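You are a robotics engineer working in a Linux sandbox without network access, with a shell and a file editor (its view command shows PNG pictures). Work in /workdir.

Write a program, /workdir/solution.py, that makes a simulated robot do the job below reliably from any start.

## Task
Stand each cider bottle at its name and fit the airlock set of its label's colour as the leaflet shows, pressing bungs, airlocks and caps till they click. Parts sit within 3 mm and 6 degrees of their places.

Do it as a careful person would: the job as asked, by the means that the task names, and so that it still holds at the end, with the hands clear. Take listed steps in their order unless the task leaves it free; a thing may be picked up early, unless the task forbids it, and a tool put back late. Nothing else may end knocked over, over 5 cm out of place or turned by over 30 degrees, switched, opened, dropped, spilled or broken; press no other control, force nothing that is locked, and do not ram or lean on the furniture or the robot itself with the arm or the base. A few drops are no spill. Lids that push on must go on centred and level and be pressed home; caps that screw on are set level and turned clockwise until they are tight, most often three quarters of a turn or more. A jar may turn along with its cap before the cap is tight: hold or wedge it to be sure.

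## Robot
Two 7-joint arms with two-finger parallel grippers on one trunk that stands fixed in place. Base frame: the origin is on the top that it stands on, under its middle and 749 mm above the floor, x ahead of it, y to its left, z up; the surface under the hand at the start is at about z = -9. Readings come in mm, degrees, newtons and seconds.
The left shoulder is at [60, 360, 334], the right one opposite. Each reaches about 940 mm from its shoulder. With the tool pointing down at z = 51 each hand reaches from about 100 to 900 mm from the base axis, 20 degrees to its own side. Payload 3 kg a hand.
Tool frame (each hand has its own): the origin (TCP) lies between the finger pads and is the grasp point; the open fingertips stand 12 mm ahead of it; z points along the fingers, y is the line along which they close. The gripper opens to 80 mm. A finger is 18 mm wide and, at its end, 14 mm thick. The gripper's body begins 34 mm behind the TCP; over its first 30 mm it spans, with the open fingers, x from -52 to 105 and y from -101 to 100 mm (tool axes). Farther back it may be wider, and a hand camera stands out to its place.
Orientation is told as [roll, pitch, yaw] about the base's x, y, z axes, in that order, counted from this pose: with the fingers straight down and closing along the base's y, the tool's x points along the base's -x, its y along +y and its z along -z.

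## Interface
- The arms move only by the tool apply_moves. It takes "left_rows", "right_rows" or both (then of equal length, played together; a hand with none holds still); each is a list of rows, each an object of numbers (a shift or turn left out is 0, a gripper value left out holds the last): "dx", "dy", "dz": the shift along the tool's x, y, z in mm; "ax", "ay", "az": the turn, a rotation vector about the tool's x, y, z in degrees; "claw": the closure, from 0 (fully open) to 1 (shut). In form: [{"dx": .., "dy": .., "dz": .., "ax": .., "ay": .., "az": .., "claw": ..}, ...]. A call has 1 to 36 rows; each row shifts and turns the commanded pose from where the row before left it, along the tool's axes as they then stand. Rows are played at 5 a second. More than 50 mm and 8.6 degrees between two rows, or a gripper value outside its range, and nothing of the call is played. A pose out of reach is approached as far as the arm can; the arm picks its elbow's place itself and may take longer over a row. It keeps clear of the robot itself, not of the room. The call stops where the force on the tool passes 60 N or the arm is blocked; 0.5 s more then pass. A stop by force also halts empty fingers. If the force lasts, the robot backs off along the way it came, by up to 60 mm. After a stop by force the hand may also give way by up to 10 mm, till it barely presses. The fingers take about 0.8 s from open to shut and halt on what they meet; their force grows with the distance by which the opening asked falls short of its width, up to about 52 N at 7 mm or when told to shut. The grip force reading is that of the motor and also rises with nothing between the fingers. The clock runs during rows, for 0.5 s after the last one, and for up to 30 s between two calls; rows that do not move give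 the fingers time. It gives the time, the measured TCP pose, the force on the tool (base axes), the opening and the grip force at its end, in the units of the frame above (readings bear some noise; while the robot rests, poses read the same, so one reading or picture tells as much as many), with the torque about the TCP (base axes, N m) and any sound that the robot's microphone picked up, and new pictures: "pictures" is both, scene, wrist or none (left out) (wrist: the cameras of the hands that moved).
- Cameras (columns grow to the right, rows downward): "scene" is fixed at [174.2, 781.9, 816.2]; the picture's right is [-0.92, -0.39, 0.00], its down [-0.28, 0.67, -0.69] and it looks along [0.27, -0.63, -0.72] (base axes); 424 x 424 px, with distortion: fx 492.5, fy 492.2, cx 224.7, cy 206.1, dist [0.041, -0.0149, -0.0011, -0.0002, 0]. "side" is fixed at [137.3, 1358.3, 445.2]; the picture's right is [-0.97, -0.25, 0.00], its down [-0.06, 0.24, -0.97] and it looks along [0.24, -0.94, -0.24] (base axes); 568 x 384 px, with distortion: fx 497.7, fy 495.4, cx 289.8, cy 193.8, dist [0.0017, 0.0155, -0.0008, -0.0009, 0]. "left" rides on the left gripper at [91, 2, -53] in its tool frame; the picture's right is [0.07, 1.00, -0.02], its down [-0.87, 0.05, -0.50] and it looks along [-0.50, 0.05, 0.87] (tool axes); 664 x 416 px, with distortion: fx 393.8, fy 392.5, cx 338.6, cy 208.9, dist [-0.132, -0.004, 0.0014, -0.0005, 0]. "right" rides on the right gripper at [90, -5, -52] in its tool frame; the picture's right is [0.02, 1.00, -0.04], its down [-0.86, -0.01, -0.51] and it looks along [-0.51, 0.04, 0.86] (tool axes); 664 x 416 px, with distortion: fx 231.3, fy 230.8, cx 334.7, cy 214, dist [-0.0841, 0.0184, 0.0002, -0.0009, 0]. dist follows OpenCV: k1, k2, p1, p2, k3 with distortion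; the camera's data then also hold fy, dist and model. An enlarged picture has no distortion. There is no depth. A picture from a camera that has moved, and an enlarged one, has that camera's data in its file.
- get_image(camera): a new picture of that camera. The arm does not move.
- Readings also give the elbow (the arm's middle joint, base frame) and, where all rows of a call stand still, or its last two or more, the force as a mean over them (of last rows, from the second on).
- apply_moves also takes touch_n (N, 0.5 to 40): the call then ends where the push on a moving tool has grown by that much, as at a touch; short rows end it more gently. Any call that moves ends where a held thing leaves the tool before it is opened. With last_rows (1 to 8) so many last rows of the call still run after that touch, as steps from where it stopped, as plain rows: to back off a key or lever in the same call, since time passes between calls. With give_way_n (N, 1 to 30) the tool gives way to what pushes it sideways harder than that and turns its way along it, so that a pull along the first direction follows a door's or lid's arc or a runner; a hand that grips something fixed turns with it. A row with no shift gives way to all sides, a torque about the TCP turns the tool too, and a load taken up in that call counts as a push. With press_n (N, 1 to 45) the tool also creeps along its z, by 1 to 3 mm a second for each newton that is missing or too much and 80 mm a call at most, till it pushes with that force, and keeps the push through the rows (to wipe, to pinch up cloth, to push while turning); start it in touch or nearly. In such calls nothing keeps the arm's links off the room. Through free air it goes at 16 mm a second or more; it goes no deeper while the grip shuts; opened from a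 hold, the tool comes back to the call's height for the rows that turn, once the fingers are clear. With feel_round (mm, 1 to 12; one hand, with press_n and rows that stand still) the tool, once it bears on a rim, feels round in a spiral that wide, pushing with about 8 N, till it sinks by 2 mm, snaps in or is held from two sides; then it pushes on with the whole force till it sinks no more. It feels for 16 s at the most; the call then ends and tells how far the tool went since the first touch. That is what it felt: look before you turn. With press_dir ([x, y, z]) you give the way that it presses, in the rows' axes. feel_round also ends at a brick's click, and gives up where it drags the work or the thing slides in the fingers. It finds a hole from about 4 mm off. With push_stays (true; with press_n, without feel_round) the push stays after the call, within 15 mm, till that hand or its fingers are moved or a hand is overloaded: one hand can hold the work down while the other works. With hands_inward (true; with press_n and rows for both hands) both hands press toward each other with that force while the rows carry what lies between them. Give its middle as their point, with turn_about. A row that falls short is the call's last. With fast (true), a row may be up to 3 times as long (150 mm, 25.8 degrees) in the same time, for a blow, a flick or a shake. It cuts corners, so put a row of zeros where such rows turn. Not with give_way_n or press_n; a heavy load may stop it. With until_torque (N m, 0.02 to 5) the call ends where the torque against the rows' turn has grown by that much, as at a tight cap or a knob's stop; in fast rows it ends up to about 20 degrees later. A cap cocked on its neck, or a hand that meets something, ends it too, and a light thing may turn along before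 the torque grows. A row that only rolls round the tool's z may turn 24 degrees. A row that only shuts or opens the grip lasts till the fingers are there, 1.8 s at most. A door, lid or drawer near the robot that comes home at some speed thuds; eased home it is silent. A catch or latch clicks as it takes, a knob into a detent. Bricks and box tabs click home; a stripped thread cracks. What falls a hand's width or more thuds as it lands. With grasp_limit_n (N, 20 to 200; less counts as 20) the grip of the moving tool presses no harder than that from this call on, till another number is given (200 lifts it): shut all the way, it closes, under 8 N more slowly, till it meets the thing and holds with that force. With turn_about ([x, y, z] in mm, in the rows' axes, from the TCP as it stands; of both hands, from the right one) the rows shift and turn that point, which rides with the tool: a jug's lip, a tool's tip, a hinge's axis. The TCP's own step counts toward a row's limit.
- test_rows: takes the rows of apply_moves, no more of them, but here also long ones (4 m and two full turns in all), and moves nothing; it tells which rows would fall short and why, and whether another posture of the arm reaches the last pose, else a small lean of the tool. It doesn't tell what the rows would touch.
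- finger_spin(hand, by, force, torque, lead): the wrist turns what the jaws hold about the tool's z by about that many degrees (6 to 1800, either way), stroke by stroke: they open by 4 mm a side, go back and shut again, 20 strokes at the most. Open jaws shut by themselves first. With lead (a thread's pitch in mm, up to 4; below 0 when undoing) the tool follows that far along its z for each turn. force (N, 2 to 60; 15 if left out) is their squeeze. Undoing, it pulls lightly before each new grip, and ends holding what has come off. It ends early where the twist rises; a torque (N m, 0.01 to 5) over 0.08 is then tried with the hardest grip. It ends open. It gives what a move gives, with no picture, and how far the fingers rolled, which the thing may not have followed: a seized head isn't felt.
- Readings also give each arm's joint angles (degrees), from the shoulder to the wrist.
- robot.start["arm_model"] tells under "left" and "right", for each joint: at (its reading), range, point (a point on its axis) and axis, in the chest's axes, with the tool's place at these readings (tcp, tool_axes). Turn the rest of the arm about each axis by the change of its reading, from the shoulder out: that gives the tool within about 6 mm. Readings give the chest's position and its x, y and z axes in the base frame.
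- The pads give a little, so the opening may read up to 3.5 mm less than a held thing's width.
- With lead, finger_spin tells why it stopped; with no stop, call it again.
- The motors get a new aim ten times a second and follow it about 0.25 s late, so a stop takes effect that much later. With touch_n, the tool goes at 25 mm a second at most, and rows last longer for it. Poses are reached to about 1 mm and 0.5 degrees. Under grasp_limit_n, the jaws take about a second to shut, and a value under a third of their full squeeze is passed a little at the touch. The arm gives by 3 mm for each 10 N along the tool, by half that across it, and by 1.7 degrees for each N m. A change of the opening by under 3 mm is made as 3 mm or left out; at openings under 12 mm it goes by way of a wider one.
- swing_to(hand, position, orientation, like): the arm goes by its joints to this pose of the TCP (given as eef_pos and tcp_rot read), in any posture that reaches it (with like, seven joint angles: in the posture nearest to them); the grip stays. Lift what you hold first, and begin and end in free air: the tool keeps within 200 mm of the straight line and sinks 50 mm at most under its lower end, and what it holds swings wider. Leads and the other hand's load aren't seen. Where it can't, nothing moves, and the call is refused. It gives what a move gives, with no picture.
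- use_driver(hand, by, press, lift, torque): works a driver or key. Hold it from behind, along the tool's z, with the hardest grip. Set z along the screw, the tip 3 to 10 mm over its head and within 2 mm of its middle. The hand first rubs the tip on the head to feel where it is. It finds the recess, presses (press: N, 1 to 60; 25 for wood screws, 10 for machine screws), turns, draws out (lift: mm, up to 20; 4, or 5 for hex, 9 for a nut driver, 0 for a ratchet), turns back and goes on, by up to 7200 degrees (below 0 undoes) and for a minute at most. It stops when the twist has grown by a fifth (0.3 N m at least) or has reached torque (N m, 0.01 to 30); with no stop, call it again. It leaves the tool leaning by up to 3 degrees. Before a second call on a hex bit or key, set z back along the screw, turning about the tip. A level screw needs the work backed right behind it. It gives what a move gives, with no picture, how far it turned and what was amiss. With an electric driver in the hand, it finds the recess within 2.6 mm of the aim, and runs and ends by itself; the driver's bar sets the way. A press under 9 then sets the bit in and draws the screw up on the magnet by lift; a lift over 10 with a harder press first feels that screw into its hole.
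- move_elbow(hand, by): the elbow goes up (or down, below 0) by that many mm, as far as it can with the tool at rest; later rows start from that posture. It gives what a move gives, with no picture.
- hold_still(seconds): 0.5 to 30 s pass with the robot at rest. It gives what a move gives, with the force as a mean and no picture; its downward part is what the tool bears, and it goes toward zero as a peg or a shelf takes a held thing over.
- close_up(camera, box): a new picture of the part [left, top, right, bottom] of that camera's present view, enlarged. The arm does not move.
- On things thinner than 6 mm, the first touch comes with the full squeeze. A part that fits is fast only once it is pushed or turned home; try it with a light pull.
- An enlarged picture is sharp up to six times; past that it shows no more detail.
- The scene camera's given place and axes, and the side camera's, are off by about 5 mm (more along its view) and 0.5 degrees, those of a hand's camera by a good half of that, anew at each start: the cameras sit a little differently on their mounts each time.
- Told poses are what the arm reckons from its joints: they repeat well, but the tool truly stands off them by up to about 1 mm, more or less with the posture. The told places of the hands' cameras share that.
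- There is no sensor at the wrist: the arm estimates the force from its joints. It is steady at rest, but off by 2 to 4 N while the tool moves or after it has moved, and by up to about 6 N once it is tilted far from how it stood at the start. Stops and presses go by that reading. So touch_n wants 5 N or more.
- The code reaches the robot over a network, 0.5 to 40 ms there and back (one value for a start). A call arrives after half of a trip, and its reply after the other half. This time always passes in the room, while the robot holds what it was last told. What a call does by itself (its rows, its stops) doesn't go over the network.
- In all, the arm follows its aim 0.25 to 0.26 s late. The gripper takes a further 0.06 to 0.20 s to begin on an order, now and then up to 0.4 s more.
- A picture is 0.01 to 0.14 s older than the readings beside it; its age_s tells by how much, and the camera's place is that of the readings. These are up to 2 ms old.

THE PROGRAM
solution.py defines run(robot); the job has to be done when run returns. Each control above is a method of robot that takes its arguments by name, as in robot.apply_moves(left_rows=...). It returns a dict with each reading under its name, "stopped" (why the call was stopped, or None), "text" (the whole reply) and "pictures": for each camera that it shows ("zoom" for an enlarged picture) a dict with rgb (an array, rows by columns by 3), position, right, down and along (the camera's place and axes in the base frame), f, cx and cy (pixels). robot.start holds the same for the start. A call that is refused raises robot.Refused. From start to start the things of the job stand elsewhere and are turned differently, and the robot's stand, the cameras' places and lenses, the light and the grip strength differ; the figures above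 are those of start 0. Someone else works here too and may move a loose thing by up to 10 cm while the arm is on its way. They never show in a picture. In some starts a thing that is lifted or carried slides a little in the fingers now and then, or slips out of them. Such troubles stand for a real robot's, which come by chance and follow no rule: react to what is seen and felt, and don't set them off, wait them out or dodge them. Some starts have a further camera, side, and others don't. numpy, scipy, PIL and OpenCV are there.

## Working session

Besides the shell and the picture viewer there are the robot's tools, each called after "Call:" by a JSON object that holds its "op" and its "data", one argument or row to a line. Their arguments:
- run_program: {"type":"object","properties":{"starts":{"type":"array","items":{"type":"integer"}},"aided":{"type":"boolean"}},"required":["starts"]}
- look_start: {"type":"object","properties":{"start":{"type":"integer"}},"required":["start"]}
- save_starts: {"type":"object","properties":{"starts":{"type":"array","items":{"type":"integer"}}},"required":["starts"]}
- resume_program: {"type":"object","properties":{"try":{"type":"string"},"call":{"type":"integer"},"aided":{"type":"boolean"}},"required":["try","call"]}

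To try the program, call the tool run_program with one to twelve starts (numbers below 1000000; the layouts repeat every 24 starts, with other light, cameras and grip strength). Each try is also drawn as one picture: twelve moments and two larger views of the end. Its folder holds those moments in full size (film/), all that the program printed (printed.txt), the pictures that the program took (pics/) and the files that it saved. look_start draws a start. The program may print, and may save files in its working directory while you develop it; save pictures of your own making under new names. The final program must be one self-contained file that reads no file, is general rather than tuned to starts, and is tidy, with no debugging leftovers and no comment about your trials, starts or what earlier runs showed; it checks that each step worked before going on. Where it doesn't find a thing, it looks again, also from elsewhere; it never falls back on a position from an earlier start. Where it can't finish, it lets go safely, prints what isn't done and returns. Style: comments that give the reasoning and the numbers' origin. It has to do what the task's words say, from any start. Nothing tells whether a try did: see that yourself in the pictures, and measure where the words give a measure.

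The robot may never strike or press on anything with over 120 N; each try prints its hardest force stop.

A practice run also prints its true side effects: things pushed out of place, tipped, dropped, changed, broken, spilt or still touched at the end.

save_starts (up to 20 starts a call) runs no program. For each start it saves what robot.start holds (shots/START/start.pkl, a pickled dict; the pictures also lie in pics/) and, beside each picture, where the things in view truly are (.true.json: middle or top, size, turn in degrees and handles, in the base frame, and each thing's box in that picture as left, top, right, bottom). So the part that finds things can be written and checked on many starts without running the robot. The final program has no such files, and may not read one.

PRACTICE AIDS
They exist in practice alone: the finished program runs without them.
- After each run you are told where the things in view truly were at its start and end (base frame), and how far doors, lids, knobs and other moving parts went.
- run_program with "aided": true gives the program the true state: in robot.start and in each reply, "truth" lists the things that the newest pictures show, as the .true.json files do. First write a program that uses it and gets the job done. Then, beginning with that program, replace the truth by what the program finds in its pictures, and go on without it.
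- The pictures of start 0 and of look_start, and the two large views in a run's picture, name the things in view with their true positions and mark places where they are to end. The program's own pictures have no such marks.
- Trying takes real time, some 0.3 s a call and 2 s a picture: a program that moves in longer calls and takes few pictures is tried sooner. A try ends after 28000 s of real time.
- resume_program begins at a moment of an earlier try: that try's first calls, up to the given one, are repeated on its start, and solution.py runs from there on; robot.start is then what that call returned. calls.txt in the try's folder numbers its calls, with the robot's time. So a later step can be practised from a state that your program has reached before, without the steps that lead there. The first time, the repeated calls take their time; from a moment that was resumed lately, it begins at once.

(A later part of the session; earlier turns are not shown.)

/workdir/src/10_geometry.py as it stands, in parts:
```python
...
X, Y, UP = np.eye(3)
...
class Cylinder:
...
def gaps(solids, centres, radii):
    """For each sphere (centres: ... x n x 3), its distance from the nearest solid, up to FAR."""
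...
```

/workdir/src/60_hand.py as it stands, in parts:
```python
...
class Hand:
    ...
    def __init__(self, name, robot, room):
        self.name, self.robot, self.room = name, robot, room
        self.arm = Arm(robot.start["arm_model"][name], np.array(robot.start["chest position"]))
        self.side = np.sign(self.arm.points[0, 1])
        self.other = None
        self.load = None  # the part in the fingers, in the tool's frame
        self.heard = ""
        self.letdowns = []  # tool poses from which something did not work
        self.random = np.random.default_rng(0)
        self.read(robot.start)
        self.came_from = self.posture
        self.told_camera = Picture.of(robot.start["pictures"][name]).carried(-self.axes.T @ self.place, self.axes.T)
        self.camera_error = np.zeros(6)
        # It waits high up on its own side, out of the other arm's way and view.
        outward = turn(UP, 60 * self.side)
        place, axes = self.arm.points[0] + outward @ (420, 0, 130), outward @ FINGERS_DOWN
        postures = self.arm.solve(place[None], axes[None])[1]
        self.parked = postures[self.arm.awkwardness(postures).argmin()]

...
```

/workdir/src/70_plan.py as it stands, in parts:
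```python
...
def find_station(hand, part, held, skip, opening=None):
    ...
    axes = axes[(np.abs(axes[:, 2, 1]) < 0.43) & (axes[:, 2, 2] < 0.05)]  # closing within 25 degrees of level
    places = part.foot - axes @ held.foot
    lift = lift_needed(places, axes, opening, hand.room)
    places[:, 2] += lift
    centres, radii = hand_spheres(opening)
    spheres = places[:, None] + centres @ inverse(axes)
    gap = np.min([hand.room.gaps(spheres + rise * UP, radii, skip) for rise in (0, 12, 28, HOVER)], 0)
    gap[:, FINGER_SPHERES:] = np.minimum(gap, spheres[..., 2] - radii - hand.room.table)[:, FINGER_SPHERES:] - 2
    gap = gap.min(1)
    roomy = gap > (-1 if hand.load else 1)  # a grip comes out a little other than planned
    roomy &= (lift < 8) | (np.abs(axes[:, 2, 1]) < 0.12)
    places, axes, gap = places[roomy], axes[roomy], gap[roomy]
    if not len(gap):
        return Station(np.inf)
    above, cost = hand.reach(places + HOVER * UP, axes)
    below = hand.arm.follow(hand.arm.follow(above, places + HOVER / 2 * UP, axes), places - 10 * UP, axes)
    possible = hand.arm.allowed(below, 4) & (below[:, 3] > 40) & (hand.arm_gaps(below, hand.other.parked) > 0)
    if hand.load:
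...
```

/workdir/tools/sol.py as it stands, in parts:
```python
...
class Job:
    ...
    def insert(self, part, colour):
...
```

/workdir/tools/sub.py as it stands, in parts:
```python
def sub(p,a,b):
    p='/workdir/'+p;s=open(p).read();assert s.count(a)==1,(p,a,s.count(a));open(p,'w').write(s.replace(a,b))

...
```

```bash
cd /workdir && cat src/80_job.py
```

```text
# ---------------------------------------------------------------------------------------------
# The job
# ---------------------------------------------------------------------------------------------

STEPS = ("bottle", "bung", "airlock", "bell", "cap")  # in the leaflet's order
GRIP_FORCES = {"bottle": 200, "bung": 25, "airlock": 30, "bell": 20, "cap": 20}  # rubber and thin plastic give
PUSH_OPENINGS = {"bung": 0, "airlock": 16, "cap": 0}  # what clicks; the tips have to straddle the open cup
LEAST_AGREEMENT = 0.45  # opaque parts give 0.8 to 1, clear ones 0.55 or more, wrong things under 0.4
PATIENCE = 14  # attempts at one part before it is given up


class Job:
    def __init__(self, robot):
        self.room = Room()
        self.hands = left, right = Hand("left", robot, self.room), Hand("right", robot, self.room)
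        left.other, right.other = right, left
        self.setbacks = (Trouble, robot.Refused)
        self.wells = {}
        self.stacks = {colour: [] for colour in COLOURS}
        self.station = None  # the last one that a hand was sent to
        self.misses = 0  # of the seat, with the present grip

    @property
    def fitted(self):
        return [part for stack in self.stacks.values() for part in stack]

    # ----- knowing where things are

    def look_round(self):
        """Map the table, calibrate both cameras on the caddy, find the parts and read the names."""
        room = self.room
        room.parts, room.caddy, room.rack = [], None, None
        for hand in self.hands:
            hand.rise(420 - hand.place[2])  # above what has not been seen yet
            hand.open(0)
            hand.camera_error = np.zeros(6)
        points, views = survey(self.hands)
        room.map_table(points)
        room.caddy, _ = find_block(room, views, CADDY_SIZE, 0.97)
        room.map_clutter(points)
        near = [picture for hand in self.hands[::-1] for picture in calibration_views(hand, room.caddy)]
        room.caddy, errors, agreement = calibrate(room.caddy, near + nearest_views(views, room.caddy.top, len(views)))
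        note("calibrated", (room.caddy, errors, near), room.caddy, errors, round(agreement, 2), len(near))
        if agreement < 0.85:  # it is 0.98 or more unless the caddy has moved between the views
            raise Trouble("the views of the caddy do not agree")
        room.table = room.caddy.at(-CADDY_SIZE * UP)[2]
        for hand, error in zip(self.hands, errors):
            hand.camera_error = error
        views, near = ([picture.corrected(errors[picture.hand]) for picture in some] for some in (views, near))
        rack, agreement = find_block(room, views, RACK_SIZE, room.caddy.scale)
        room.rack = rack if agreement > 0.55 else None
        note("rack", None, room.rack, round(agreement, 2))
        found = {}
        for kinds in (("bottle",), PUSH_OPENINGS, ("bell",)):  # large ones first, so that none is taken for a small one
            wanted = [Part(kind, "white" if kind == "bell" else colour, room.caddy.top, UP, room.caddy.scale)
                      for kind in kinds for colour in COLOURS]
            room.parts += wanted
            found |= find_parts(room, views, wanted)
        note("found", room.parts, [round(float(found.get(part, 0)), 2) for part in room.parts])
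        room.map_clutter(points)
        for part in room.parts:
            if found.get(part, 0) < 0.45:  # most come out at 0.6 or more: look at the others from nearer
                with suppress(*self.setbacks):
                    self.search(part)
        self.wells = read_names(self.hands, near)

    def search(self, part):
        """Look for a part: from three sides round where it was last seen, then all over the table."""
        room, part.state = self.room, "missing"
        last = np.append(part.middle[:2], room.table)
        elsewhere = level_grid([(130, -520), (650, 520)], 260, room.table).reshape(-1, 3)
        elsewhere = sorted(elsewhere, key=lambda spot: np.linalg.norm(spot - last))
        pictures, examined = [], []
        for number, spot in enumerate(3 * [last] + elsewhere):
            ways = offsets((330, 420), (22, 36), 180 + 120 * number + np.arange(-60, 61, 30))
            with suppress(Trouble):
                pictures.append(look_from(self.hands, spot, ways).look(spot + np.outer((-160, 160), X + Y)))
            matches = likely_poses(room, pictures[-3:], part, spot[:2] + [[-200], [200]], RESTING_TILTS[part.kind])
            # Opaque parts come out at 0.7 to 1, clear ones at 0.3 or more. Doubtful finds wait for more views.
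            for score, pose in ranked(matches)[:3]:
                fresh = all(np.linalg.norm(pose.core - core) > 15 for core in examined)
                if score > (0.5 if number < 2 else 0.22) and fresh and room.is_vacant(pose):
                    note("search", (pictures[-1], pose), str(part), number, round(score, 2), pose.middle, pose.axis)
                    examined.append(pose.core)
                    if self.examine(part, pose):
                        return
        raise Trouble(f"the {part} is nowhere to be seen")

    def examine(self, part, guess):
        """Look closely from three sides at what may be the part; if it is, note how it rests."""
        pictures = []
        for azimuth in (180, 60, -60):
            ways = offsets((200, 280, 360), (25, 35, 45), azimuth + np.arange(-40, 41, 20))
            with suppress(Trouble):
                hand = look_from(self.hands, guess.core, ways, dislike=ways[:, 2] / 60)
                pictures.append(hand.look(guess.core + np.vstack([np.eye(3), -np.eye(3)]) * (0.7 * guess.length + 25)))
        agreement, pose = any_pose(guess, pictures)
        note("examine", (pictures, guess, pose), str(part), len(pictures), round(agreement, 2), pose.middle, pose.axis)
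        if agreement > LEAST_AGREEMENT and self.room.is_vacant(pose):
            for shoved in self.room.in_place_of(pose):
                shoved.state = "missing"
            part.foot, part.axis, part.state = pose.foot, pose.axis, "loose"
        return part.state == "loose"

    def sight(self, hand, part):
        """Measure a resting part from close by; gives whether it is there."""
        picture = hand.look(part.surroundings(12)).without(hand.loads)
        starts = [part] + [replace(part, foot=part.foot + shift) for shift in 7 * circle(UP, 60)]
        pose, agreement = best_fit(starts, picture, np.diag([3, 3, 0.4]), 5 * UP[None])
        note("measure", (picture, part, pose), str(part), pose.middle - part.middle, 0, round(agreement, 2))
        if agreement > LEAST_AGREEMENT:
            part.foot, part.axis = pose.foot, pose.axis
        return agreement > LEAST_AGREEMENT

    def sight_below(self, hand, part):
        """Sight while hovering. With the camera right over the fingers they are in the way, so the hand draws back."""
        place, back = hand.place, hand.place - 45 * hand.axes[:, 2]
        if hand.axes[2, 0] < 0.55 or hand.travel_gaps(hand.arm.follow(hand.posture[None], back, hand.axes))[0] < 10:
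            return self.sight(hand, part)
        hand.move(back)
        hand.rest()
        there = self.sight(hand, part)
        hand.move(place)
        return there

    def inspect(self, part, colour):
        """Look at a fitted part from other sides; if it is not there, it has to be found and fitted anew."""
        for azimuth in (90, -90):
            ways = offsets((170, 240), (20, 35), self.room.caddy.yaw + azimuth + np.arange(-60, 61, 30))
            if self.sight(look_from(self.hands, part.top, ways, self.stacks[colour]), part):
                return
        for lost in self.stacks[colour][STEPS.index(part.kind):]:
            lost.state, lost.home = "missing", False
            self.stacks[colour].remove(lost)
        raise Trouble(f"the {part} is not at its seat")

    def sight_caddy(self, hand):
        """Follow the caddy if it has been nudged; gives whether it may be there."""
        picture = hand.look().without(hand.loads + self.fitted)
        if points_in_view(self.room.caddy, picture) < 40:  # about one well's rim
            return True  # a hand that comes from the side looks over it, and touch has to tell
        caddy, agreement = fit_block(self.room.caddy, [picture], (5, 3, 2))
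        note("caddy", (picture, caddy), caddy.top - self.room.caddy.top, round(agreement, 2))
        if agreement > 0.75 and np.linalg.norm(caddy.top - self.room.caddy.top) > 1.5:  # one view's error
            self.move_caddy(caddy)
        return agreement > 0.75

    def search_caddy(self):
        """Look from both sides for where the caddy stands now, up to 10 cm from where it was."""
        old, pictures = self.room.caddy, []
        for azimuth in (90, -90):
            ways = offsets((420, 480), (10, 25), old.yaw + azimuth + np.arange(-60, 61, 30))
            pictures.append(look_from(self.hands, old.top, ways, self.room.things).look().without(self.fitted))
        caddy, agreement = fit_block(old, pictures, (10, 6, 4, 3))
        if agreement < 0.85:
            shifts = level_grid([(-100, -100), (100, 100)], 20).reshape(-1, 3)
            caddy, agreement = max((fit_block(replace(old, top=old.top + shift), pictures, (18, 12, 8, 5, 3))
                                    for shift in shifts), key=lambda fit: fit[1])
        note("search caddy", (pictures[0], caddy), caddy.top - old.top, round(agreement, 2))
        if agreement > 0.6 and np.linalg.norm(caddy.top - old.top) > 1.5:
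            self.move_caddy(caddy)

    def move_caddy(self, caddy):
        for part in self.fitted:
            part.foot = self.room.caddy.take_along(caddy, part.foot)
        self.room.caddy = caddy

    def sight_load(self, hand):
        """Measure how the part lies in the fingers; it may have slid down or swung about the jaws' line."""
        load, jaws = hand.load, hand.axes[:, 1]
        soft = load.kind != "bottle" and abs(load.axis[1]) < 0.7
        squash = Y * soft * max(1 - (hand.opening + 0.7) / grip_width(load), 0)  # the pads give by 0.7 mm
        expected = replace(load, squash=squash).carried(hand.place, hand.axes)
        depth = min((load.top - PAD_MIDDLE) @ load.axis + np.abs(load.axis) @ PAD_HALF, GRIP_DEPTHS[load.kind])
        plumb = angle_about(jaws, expected.axis, UP)
        for swings in ([], np.arange(min(plumb, 0) - 24, max(plumb, 0) + 25, 8)):
            starts = [expected.turned(turn(jaws, swing), hand.place).carried(-slide * UP, np.eye(3))
                      for swing in (0.0, *swings) for slide in np.arange(0, max(depth - 2, 1), 6)]
            picture = hand.look(np.vstack([start.surroundings(12) for start in starts]))
            pose, agreement = best_fit(starts, picture, np.diag([1.5, 0.6, 2]) @ hand.axes.T,
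                                       np.array([3 * jaws, np.cross(jaws, expected.axis)]))
            if agreement > 0.75:
                break
        note("load", (picture, expected, pose, hand.place, hand.axes, hand.opening), str(pose), (pose.middle - expected.middle) @ hand.axes, round(angle_between(pose.axis, expected.axis), 1), round(agreement, 2))
        if agreement > LEAST_AGREEMENT:
            hand.load = pose.seen_from(hand.place, hand.axes)

    def support(self, colour):
        """The part that takes the next one; None while that is the caddy."""
        return next((part for part in self.stacks[colour][::-1] if part.kind != "bell"), None)

    def seat(self, part, colour):
        """The part as it is to end up."""
        below = self.support(colour)
        mouth = below.top if below else self.room.caddy.at(self.wells[colour] * WELL_PITCH * X)
        return replace(part, foot=mouth - SUNK[part.kind] * part.scale * UP, axis=UP)

    def release_pose(self, part, colour):
        """Where the hand lets the part go: at its seat, but the fingers cannot follow a bell into the cup."""
        seat = self.seat(part, colour)
        if part.kind == "bell":
            seat.foot = seat.foot + UP * ((SUNK["bell"] + GRIP_DEPTHS["bell"]) * part.scale - part.length + 2)
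        return seat

    # ----- handling

    def hover(self, station):
        if station.cost == np.inf:
            raise Trouble("the hand has no room there")
        self.station, hand = station, station.hand
        hand.other.park()
        if not hand.load:
            hand.open(station.opening)
        hand.swing(station.posture)
        hand.rest()
        return hand

    def take(self, station):
        hand, part = self.hover(station), station.part
        if not self.sight_below(hand, part):
            part.state = "missing"
            raise Trouble(f"the {part} is not where it was")
        place, axes = pose_for(part, station.held, station.axes)
        place[2] += lift_needed(place, axes, station.opening, self.room)
        hand.move(place + HOVER * UP, axes)
        touched = hand.move(place, axes, step=8, touch_n=12)
        if np.linalg.norm(hand.place - place) > 3:
            part.state = "missing" if touched else "loose"
            raise Trouble(f"the hand did not get down to the {part}")
        hand.play([{"claw": 1}], grasp_limit_n=GRIP_FORCES[part.kind])
        load = part.seen_from(hand.place, hand.axes)
        hand.load = replace(load, foot=np.where(Y, station.held.foot, load.foot),  # centred by the jaws
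                            axis=unit(np.where(Y, station.held.axis, load.axis)))
        part.state, self.misses = "held", 0
        hand.rise(HOVER)
        if part.kind == "bottle" and part.lying:  # its weight may swing it down: lift it clear, and see
            hand.rise(part.length - HOVER + 20)
            hand.rest()
            self.sight_load(hand)

    def carry(self, pose, skip):
        """Hover with the load over this pose. If it has slid, the hand needs another station."""
        hand = self.station.hand
        for _ in range(3):
            self.hover(find_station(hand, pose, hand.load, skip))
            self.sight_load(hand)
            if np.linalg.norm(hand.load.foot - self.station.held.foot) < 6:
                break
        return hand

    def let_go(self, hand, pose):
        part, opening = self.room.held, grip_width(hand.load) + 11
        part.foot, part.axis, part.state, hand.load = pose.foot, pose.axis, pose.state, None
        hand.open(opening)
        hand.rise(HOVER)

    def set_down(self, pose):
        hand = self.carry(pose, [])
        place, axes = pose_for(pose, hand.load, self.station.axes)
        hand.move(place + 15 * UP, axes, step=10)
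        hand.move(place - 3 * UP, axes, step=2, touch_n=6)
        self.let_go(hand, pose)

    def put_aside(self):
        """Set down what is held at a free spot: as it would rest, or failing that as it hangs."""
        hand, part = self.station.hand, self.room.held
        hanging = replace(hand.loads[0], state="missing")
        lowest = min(hanging.spheres()[0], key=lambda point: point[2]) - 2 * UP
        poses = [(pose, 0) for pose in waiting_poses(self.room, part)]
        poses += [(hanging.carried(spot - lowest, np.eye(3)), AWKWARD) for spot in free_spots(self.room, part)]
        if not poses:
            raise Trouble(f"there is no free spot for the {part}")
        self.set_down(min(poses, key=lambda pair: find_station(hand, pair[0], hand.load, []).cost + pair[1])[0])

    def put_below(self):
        """The last resort: lower what is held until it touches something, and leave it there."""
        hand = self.station.hand
        hand.move(np.append(hand.place[:2], self.room.table), step=5, touch_n=6)
        self.let_go(hand, replace(hand.loads[0], state="loose"))

    def fetch(self, part, colour):
        """Take the part with a grip that suits its seat, or else move it or a neighbour so that one will."""
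        for trim in (0, 5, 10, 15):
            self.room.trim = trim
            station, stopover = plan_fetch(self.hands, part, self.release_pose(part, colour), self.stacks[colour])
            if station.cost < np.inf:
                break
        else:
            raise Trouble(f"no hand can get at the {part} and bring it to its place")
        note("plan", None, str(station.part), station.hand.name, round(station.cost, 1), round(np.degrees(np.arcsin(-station.held.axis[0]))), stopover and stopover.middle)
        self.take(station)
        if stopover:
            self.set_down(stopover)

    def insert(self, part, colour):
        self.misses += 1
        hand, support = self.carry(self.release_pose(part, colour), self.stacks[colour]), self.support(colour)
        if not (self.sight_below(hand, support) if support else self.sight_caddy(hand)):
            raise Trouble(f"the {support or 'caddy'} is not seen where it was")
        place, axes = pose_for(self.release_pose(part, colour), hand.load, self.station.axes)
        hand.heard = ""
        hand.move(place + (min(SUNK[part.kind], 24) + 6) * UP, axes, step=8, touch_n=12)
        touched = hand.move(place - {"bottle": 5, "bell": 0}.get(part.kind, 12) * UP, axes, step=3, touch_n=8)
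        note("touch", None, hand.place - place)
        # In its seat a part is stopped up to 3 mm short of home; on the rim, by nearly the seat's whole depth.
        on_rim = place[2] + np.clip(SUNK[part.kind] / 2, 5, 10)
        if hand.place[2] > on_rim:
            hand.play([{}] * 5, press_n=10, feel_round=4, press_dir=(-UP @ hand.axes).tolist())
            note("FELT", None, hand.place - place)
        part.home = "snap" in hand.heard and part.kind in PUSH_OPENINGS
        if not part.home and (hand.place[2] > on_rim or not (touched or part.kind == "bell")):
            raise Trouble(f"the {part} did not find its seat")
        seat = self.seat(part, colour)
        self.stacks[colour].append(part)
        self.let_go(hand, replace(seat, state="fitted"))
        if part.kind not in PUSH_OPENINGS:
            hand.rest()
            part.home = self.sight(hand, part)
        note("done", None, str(part), "home" if part.home else "-")

    def press_home(self, part, colour):
        """Press on the part's top with the fingertips until it clicks."""
        stations = [(find_station(hand, part, held, self.stacks[colour], PUSH_OPENINGS[part.kind]), cost)
                    for held, cost in pushes(part) for hand in self.hands]
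        station, _ = min(stations, key=lambda pair: pair[0].cost + pair[1] + (pair[0].hand is not self.station.hand))
        hand = self.hover(station)
        if not self.sight_below(hand, part):
            self.inspect(part, colour)
            self.hover(station)
        place, axes = pose_for(part, station.held, station.axes)
        hand.heard = ""
        hand.move(place + 14 * UP, axes, step=10, touch_n=12)
        hand.move(place - 5 * UP, axes, step=3, touch_n=8)
        note("top touch", None, hand.place - place)
        part.home = hand.press()
        hand.rise(HOVER)
        if not part.home:
            raise Trouble(f"the {part} did not click")

    # ----- the course of the work

    def due(self):
        """The parts of the earliest step that is still open, each with the colour of its bottle."""
        tasks = []
        # The middle one first: the outer ones can still be reached from the caddy's ends.
        for colour in sorted(COLOURS, key=lambda colour: abs(self.wells[colour])):
            stack = self.stacks[colour]
            parts = [part for part in stack if not part.home] or [
                part for part in self.room.parts
                if STEPS.index(part.kind) == len(stack) and part.colour in (colour, "white") and part.state != "fitted"]
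            tasks += [(part, colour) for part in parts if part.attempts < PATIENCE]
        step = min((part.kind for part, _ in tasks), key=STEPS.index, default=None)
        return [(part, colour) for part, colour in tasks if part.kind == step]

    def choose(self, tasks):
        """What has been begun, else the first that is easy: taking that one away may make room for the others."""
        for part, colour in tasks:
            if part.state != "loose":
                return part, colour
        for part, colour in tasks:
            takes = ways_to_take(self.hands, part, final_grips, [])
            if best_take(takes, self.release_pose(part, colour), self.stacks[colour]).cost < 0.8 * AWKWARD:
                return part, colour
        return min(tasks, key=lambda task: task[0].attempts)

    def advance(self, part, colour):
        """Bring the part home, from whatever state it and the hands are in."""
        if self.room.held and (self.room.held is not part or self.misses >= 2):
            self.put_aside()
            self.search_caddy()
            if self.support(colour):
                self.inspect(self.support(colour), colour)
        for lost in self.room.parts:  # a part whose place is not known could be knocked over
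            if lost.state == "missing" and (lost is part or not lost.attempts):
                lost.attempts += 2  # a search in vain is long, and counts for more
                self.search(lost)
                lost.attempts -= 2
        if part.state == "loose":
            self.fetch(part, colour)
        if part.state == "held":
            self.insert(part, colour)
        if part.state == "fitted" and not part.home:
            if part.kind in PUSH_OPENINGS:
                self.press_home(part, colour)
            else:
                self.inspect(part, colour)
                part.home = True

    def back_off(self):
        """After a setback: note a lost load, get the hand into free air, and shun the station that failed."""
        if self.station:
            hand = self.station.hand
            hand.letdowns.append((self.station.place, self.station.axes))
            with suppress(*self.setbacks):
                hand.rest()
            if np.linalg.norm(hand.place - self.station.place) < HOVER:
                with suppress(*self.setbacks):
                    hand.rise(self.station.place[2] + HOVER - hand.place[2])

    def work(self):
        for _ in range(3):
            try:
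                self.look_round()
                break
            except self.setbacks as setback:
                print(f"Looking round: {setback}.")
        while self.wells and (tasks := self.due()):
            part, colour = self.choose(tasks)
            try:
                self.advance(part, colour)
            except self.setbacks as setback:
                print(f"Setback with the {part}: {setback}.")
                self.back_off()
            part.attempts += 1

    def stand_clear(self):
        """Let go of what is held, take both hands away and tell what is left undone."""
        for way in 3 * [self.put_aside] + [self.put_below]:
            if self.room.held:
                self.back_off()
            if self.room.held:
                with suppress(*self.setbacks):
                    way()
        for hand in 2 * self.hands:
            with suppress(*self.setbacks):
                hand.park()
        for colour, stack in self.stacks.items():
            undone = STEPS[sum(part.home for part in stack):]
            print(f"{CIDERS[colour].title()}: " + (f"not done: {', '.join(undone)}." if undone else "done."))


def run(robot):
    job = Job(robot)
    try:
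        job.work()
    finally:
        job.stand_clear()
```

```bash
cd /workdir && cat tools/sub.py && python3 - <<'EOF'
import sys; sys.path.insert(0,'tools')
from sub import sub
sub('src/60_hand.py', '''        self.other = None
''', '''        self.other = None
        self.fence = Cylinder(self.arm.points[0] * (1, 1, 0), UP, 106, 290)  # the robot halts the other hand here
''')
sub('src/70_plan.py', '''    gap = gap.min(1)
''', '''    gap = np.minimum(gap, gaps([hand.other.fence], spheres, radii)).min(1)
''')
EOF
python3 tools/build.py dev/common.py dev/log.py && cat src/00_head.py src/10_geometry.py
```

```text
def sub(p,a,b):
    p='/workdir/'+p;s=open(p).read();assert s.count(a)==1,(p,a,s.count(a));open(p,'w').write(s.replace(a,b))

def between(f,a,b,new):
    s=open(f).read();i=s.index(a);j=s.index(b,i);open(f,'w').write(s[:i]+new+s[j:])
"""Stand three cider bottles in their caddy and fit their airlock sets.

Units are mm, degrees and newtons; places are in the base frame unless a name says otherwise.
"""
from contextlib import suppress
from dataclasses import dataclass, replace
from itertools import product

import cv2
import numpy as np
from scipy import ndimage
from scipy.spatial.distance import cdist
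from scipy.spatial.transform import Rotation


# ---------------------------------------------------------------------------------------------
# Geometry
# ---------------------------------------------------------------------------------------------

X, Y, UP = np.eye(3)
FINGERS_DOWN = np.diag([-1.0, 1.0, -1.0])  # the tool's axes at roll = pitch = yaw = 0


class Trouble(Exception):
    """A step did not work out; the caller may look again and repeat it."""


def unit(v):
    return v / np.maximum(np.linalg.norm(v, axis=-1, keepdims=True), 1e-12)


def turn(axis, degrees):
    """Rotation matrices about one unit axis, for a number or an array of angles."""
    a = np.radians(degrees)[..., None, None]
    cross = np.cross(np.eye(3), axis)
    return np.eye(3) + np.sin(a) * cross + (1 - np.cos(a)) * (cross @ cross)


def from_rotvec(degrees):
    return Rotation.from_rotvec(degrees, degrees=True).as_matrix()


def to_rotvec(matrix):
    return Rotation.from_matrix(matrix).as_rotvec(degrees=True)


def apply(matrices, vectors):
    return (matrices @ np.asarray(vectors, float)[..., None])[..., 0]


def inverse(matrices):
    return np.swapaxes(matrices, -1, -2)


def angle_between(a, b):
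    return np.degrees(np.arccos(np.clip(np.sum(unit(a) * unit(b), -1), -1, 1)))


def angle_about(axis, a, b):
    """The turn about the axis that takes a into the half plane of b."""
    return np.degrees(np.arctan2(np.cross(a, b) @ axis, np.sum(a * b, -1) - (a @ axis) * (b @ axis)))


def shortest_turn(a, b):
    """The rotations that take the directions a into b."""
    return from_rotvec(unit(np.cross(a, b)) * angle_between(a, b)[..., None])


def frame_along(axis):
    """Axes (as columns) whose z is the given one and whose y is level."""
    y = np.cross(UP, axis)
    y = unit(y) if np.linalg.norm(y) > 1e-6 else Y
    return np.column_stack([np.cross(y, axis), y, axis])


def circle(axis, step):
    """Directions all round the axis, step degrees apart."""
    return turn(axis, np.arange(0, 360, step)) @ frame_along(axis)[:, 0]


def level_grid(corners, step, z=0.0):
    xs, ys = (np.arange(low, high + step / 2, step) for low, high in np.transpose(corners))
    return np.stack(np.meshgrid(xs, ys, z, indexing="ij"), -1)[:, :, 0]


@dataclass
class Cylinder:
    foot: np.ndarray
    axis: np.ndarray
    radius: float
    length: float

    def bound(self):
        return self.foot + self.axis * self.length / 2, np.hypot(self.radius, self.length / 2)

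    def distance(self, points):
        d = points - self.foot
        h = d @ self.axis
        across = np.sqrt(np.maximum(np.sum(d * d, -1) - h * h, 0)) - self.radius
        along = np.abs(h - self.length / 2) - self.length / 2
        return np.hypot(np.maximum(across, 0), np.maximum(along, 0)) + np.minimum(np.maximum(across, along), 0)


@dataclass
class Box:
    middle: np.ndarray
    axes: np.ndarray
    half: np.ndarray

    def bound(self):
        return self.middle, np.linalg.norm(self.half)

    def distance(self, points):
        d = np.abs((points - self.middle) @ self.axes) - self.half
        return np.linalg.norm(np.maximum(d, 0), axis=-1) + np.minimum(d.max(-1), 0)


FAR = 40.0  # gaps wider than this are all equally good, which saves computing them


def gaps(solids, centres, radii):
    """For each sphere (centres: ... x n x 3), its distance from the nearest solid, up to FAR."""
    flat = centres.reshape(-1, 3)
    sizes = np.broadcast_to(radii, centres.shape[:-1]).ravel()
    out = np.full(len(flat), FAR)
    if solids:
        middles, reaches = map(np.array, zip(*(solid.bound() for solid in solids)))
        close = cdist(middles, flat) < reaches[:, None] + sizes + FAR
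        for solid, near in zip(solids, close):
            if near.any():
                out[near] = np.minimum(out[near], solid.distance(flat[near]) - sizes[near])
    return out.reshape(centres.shape[:-1])
```

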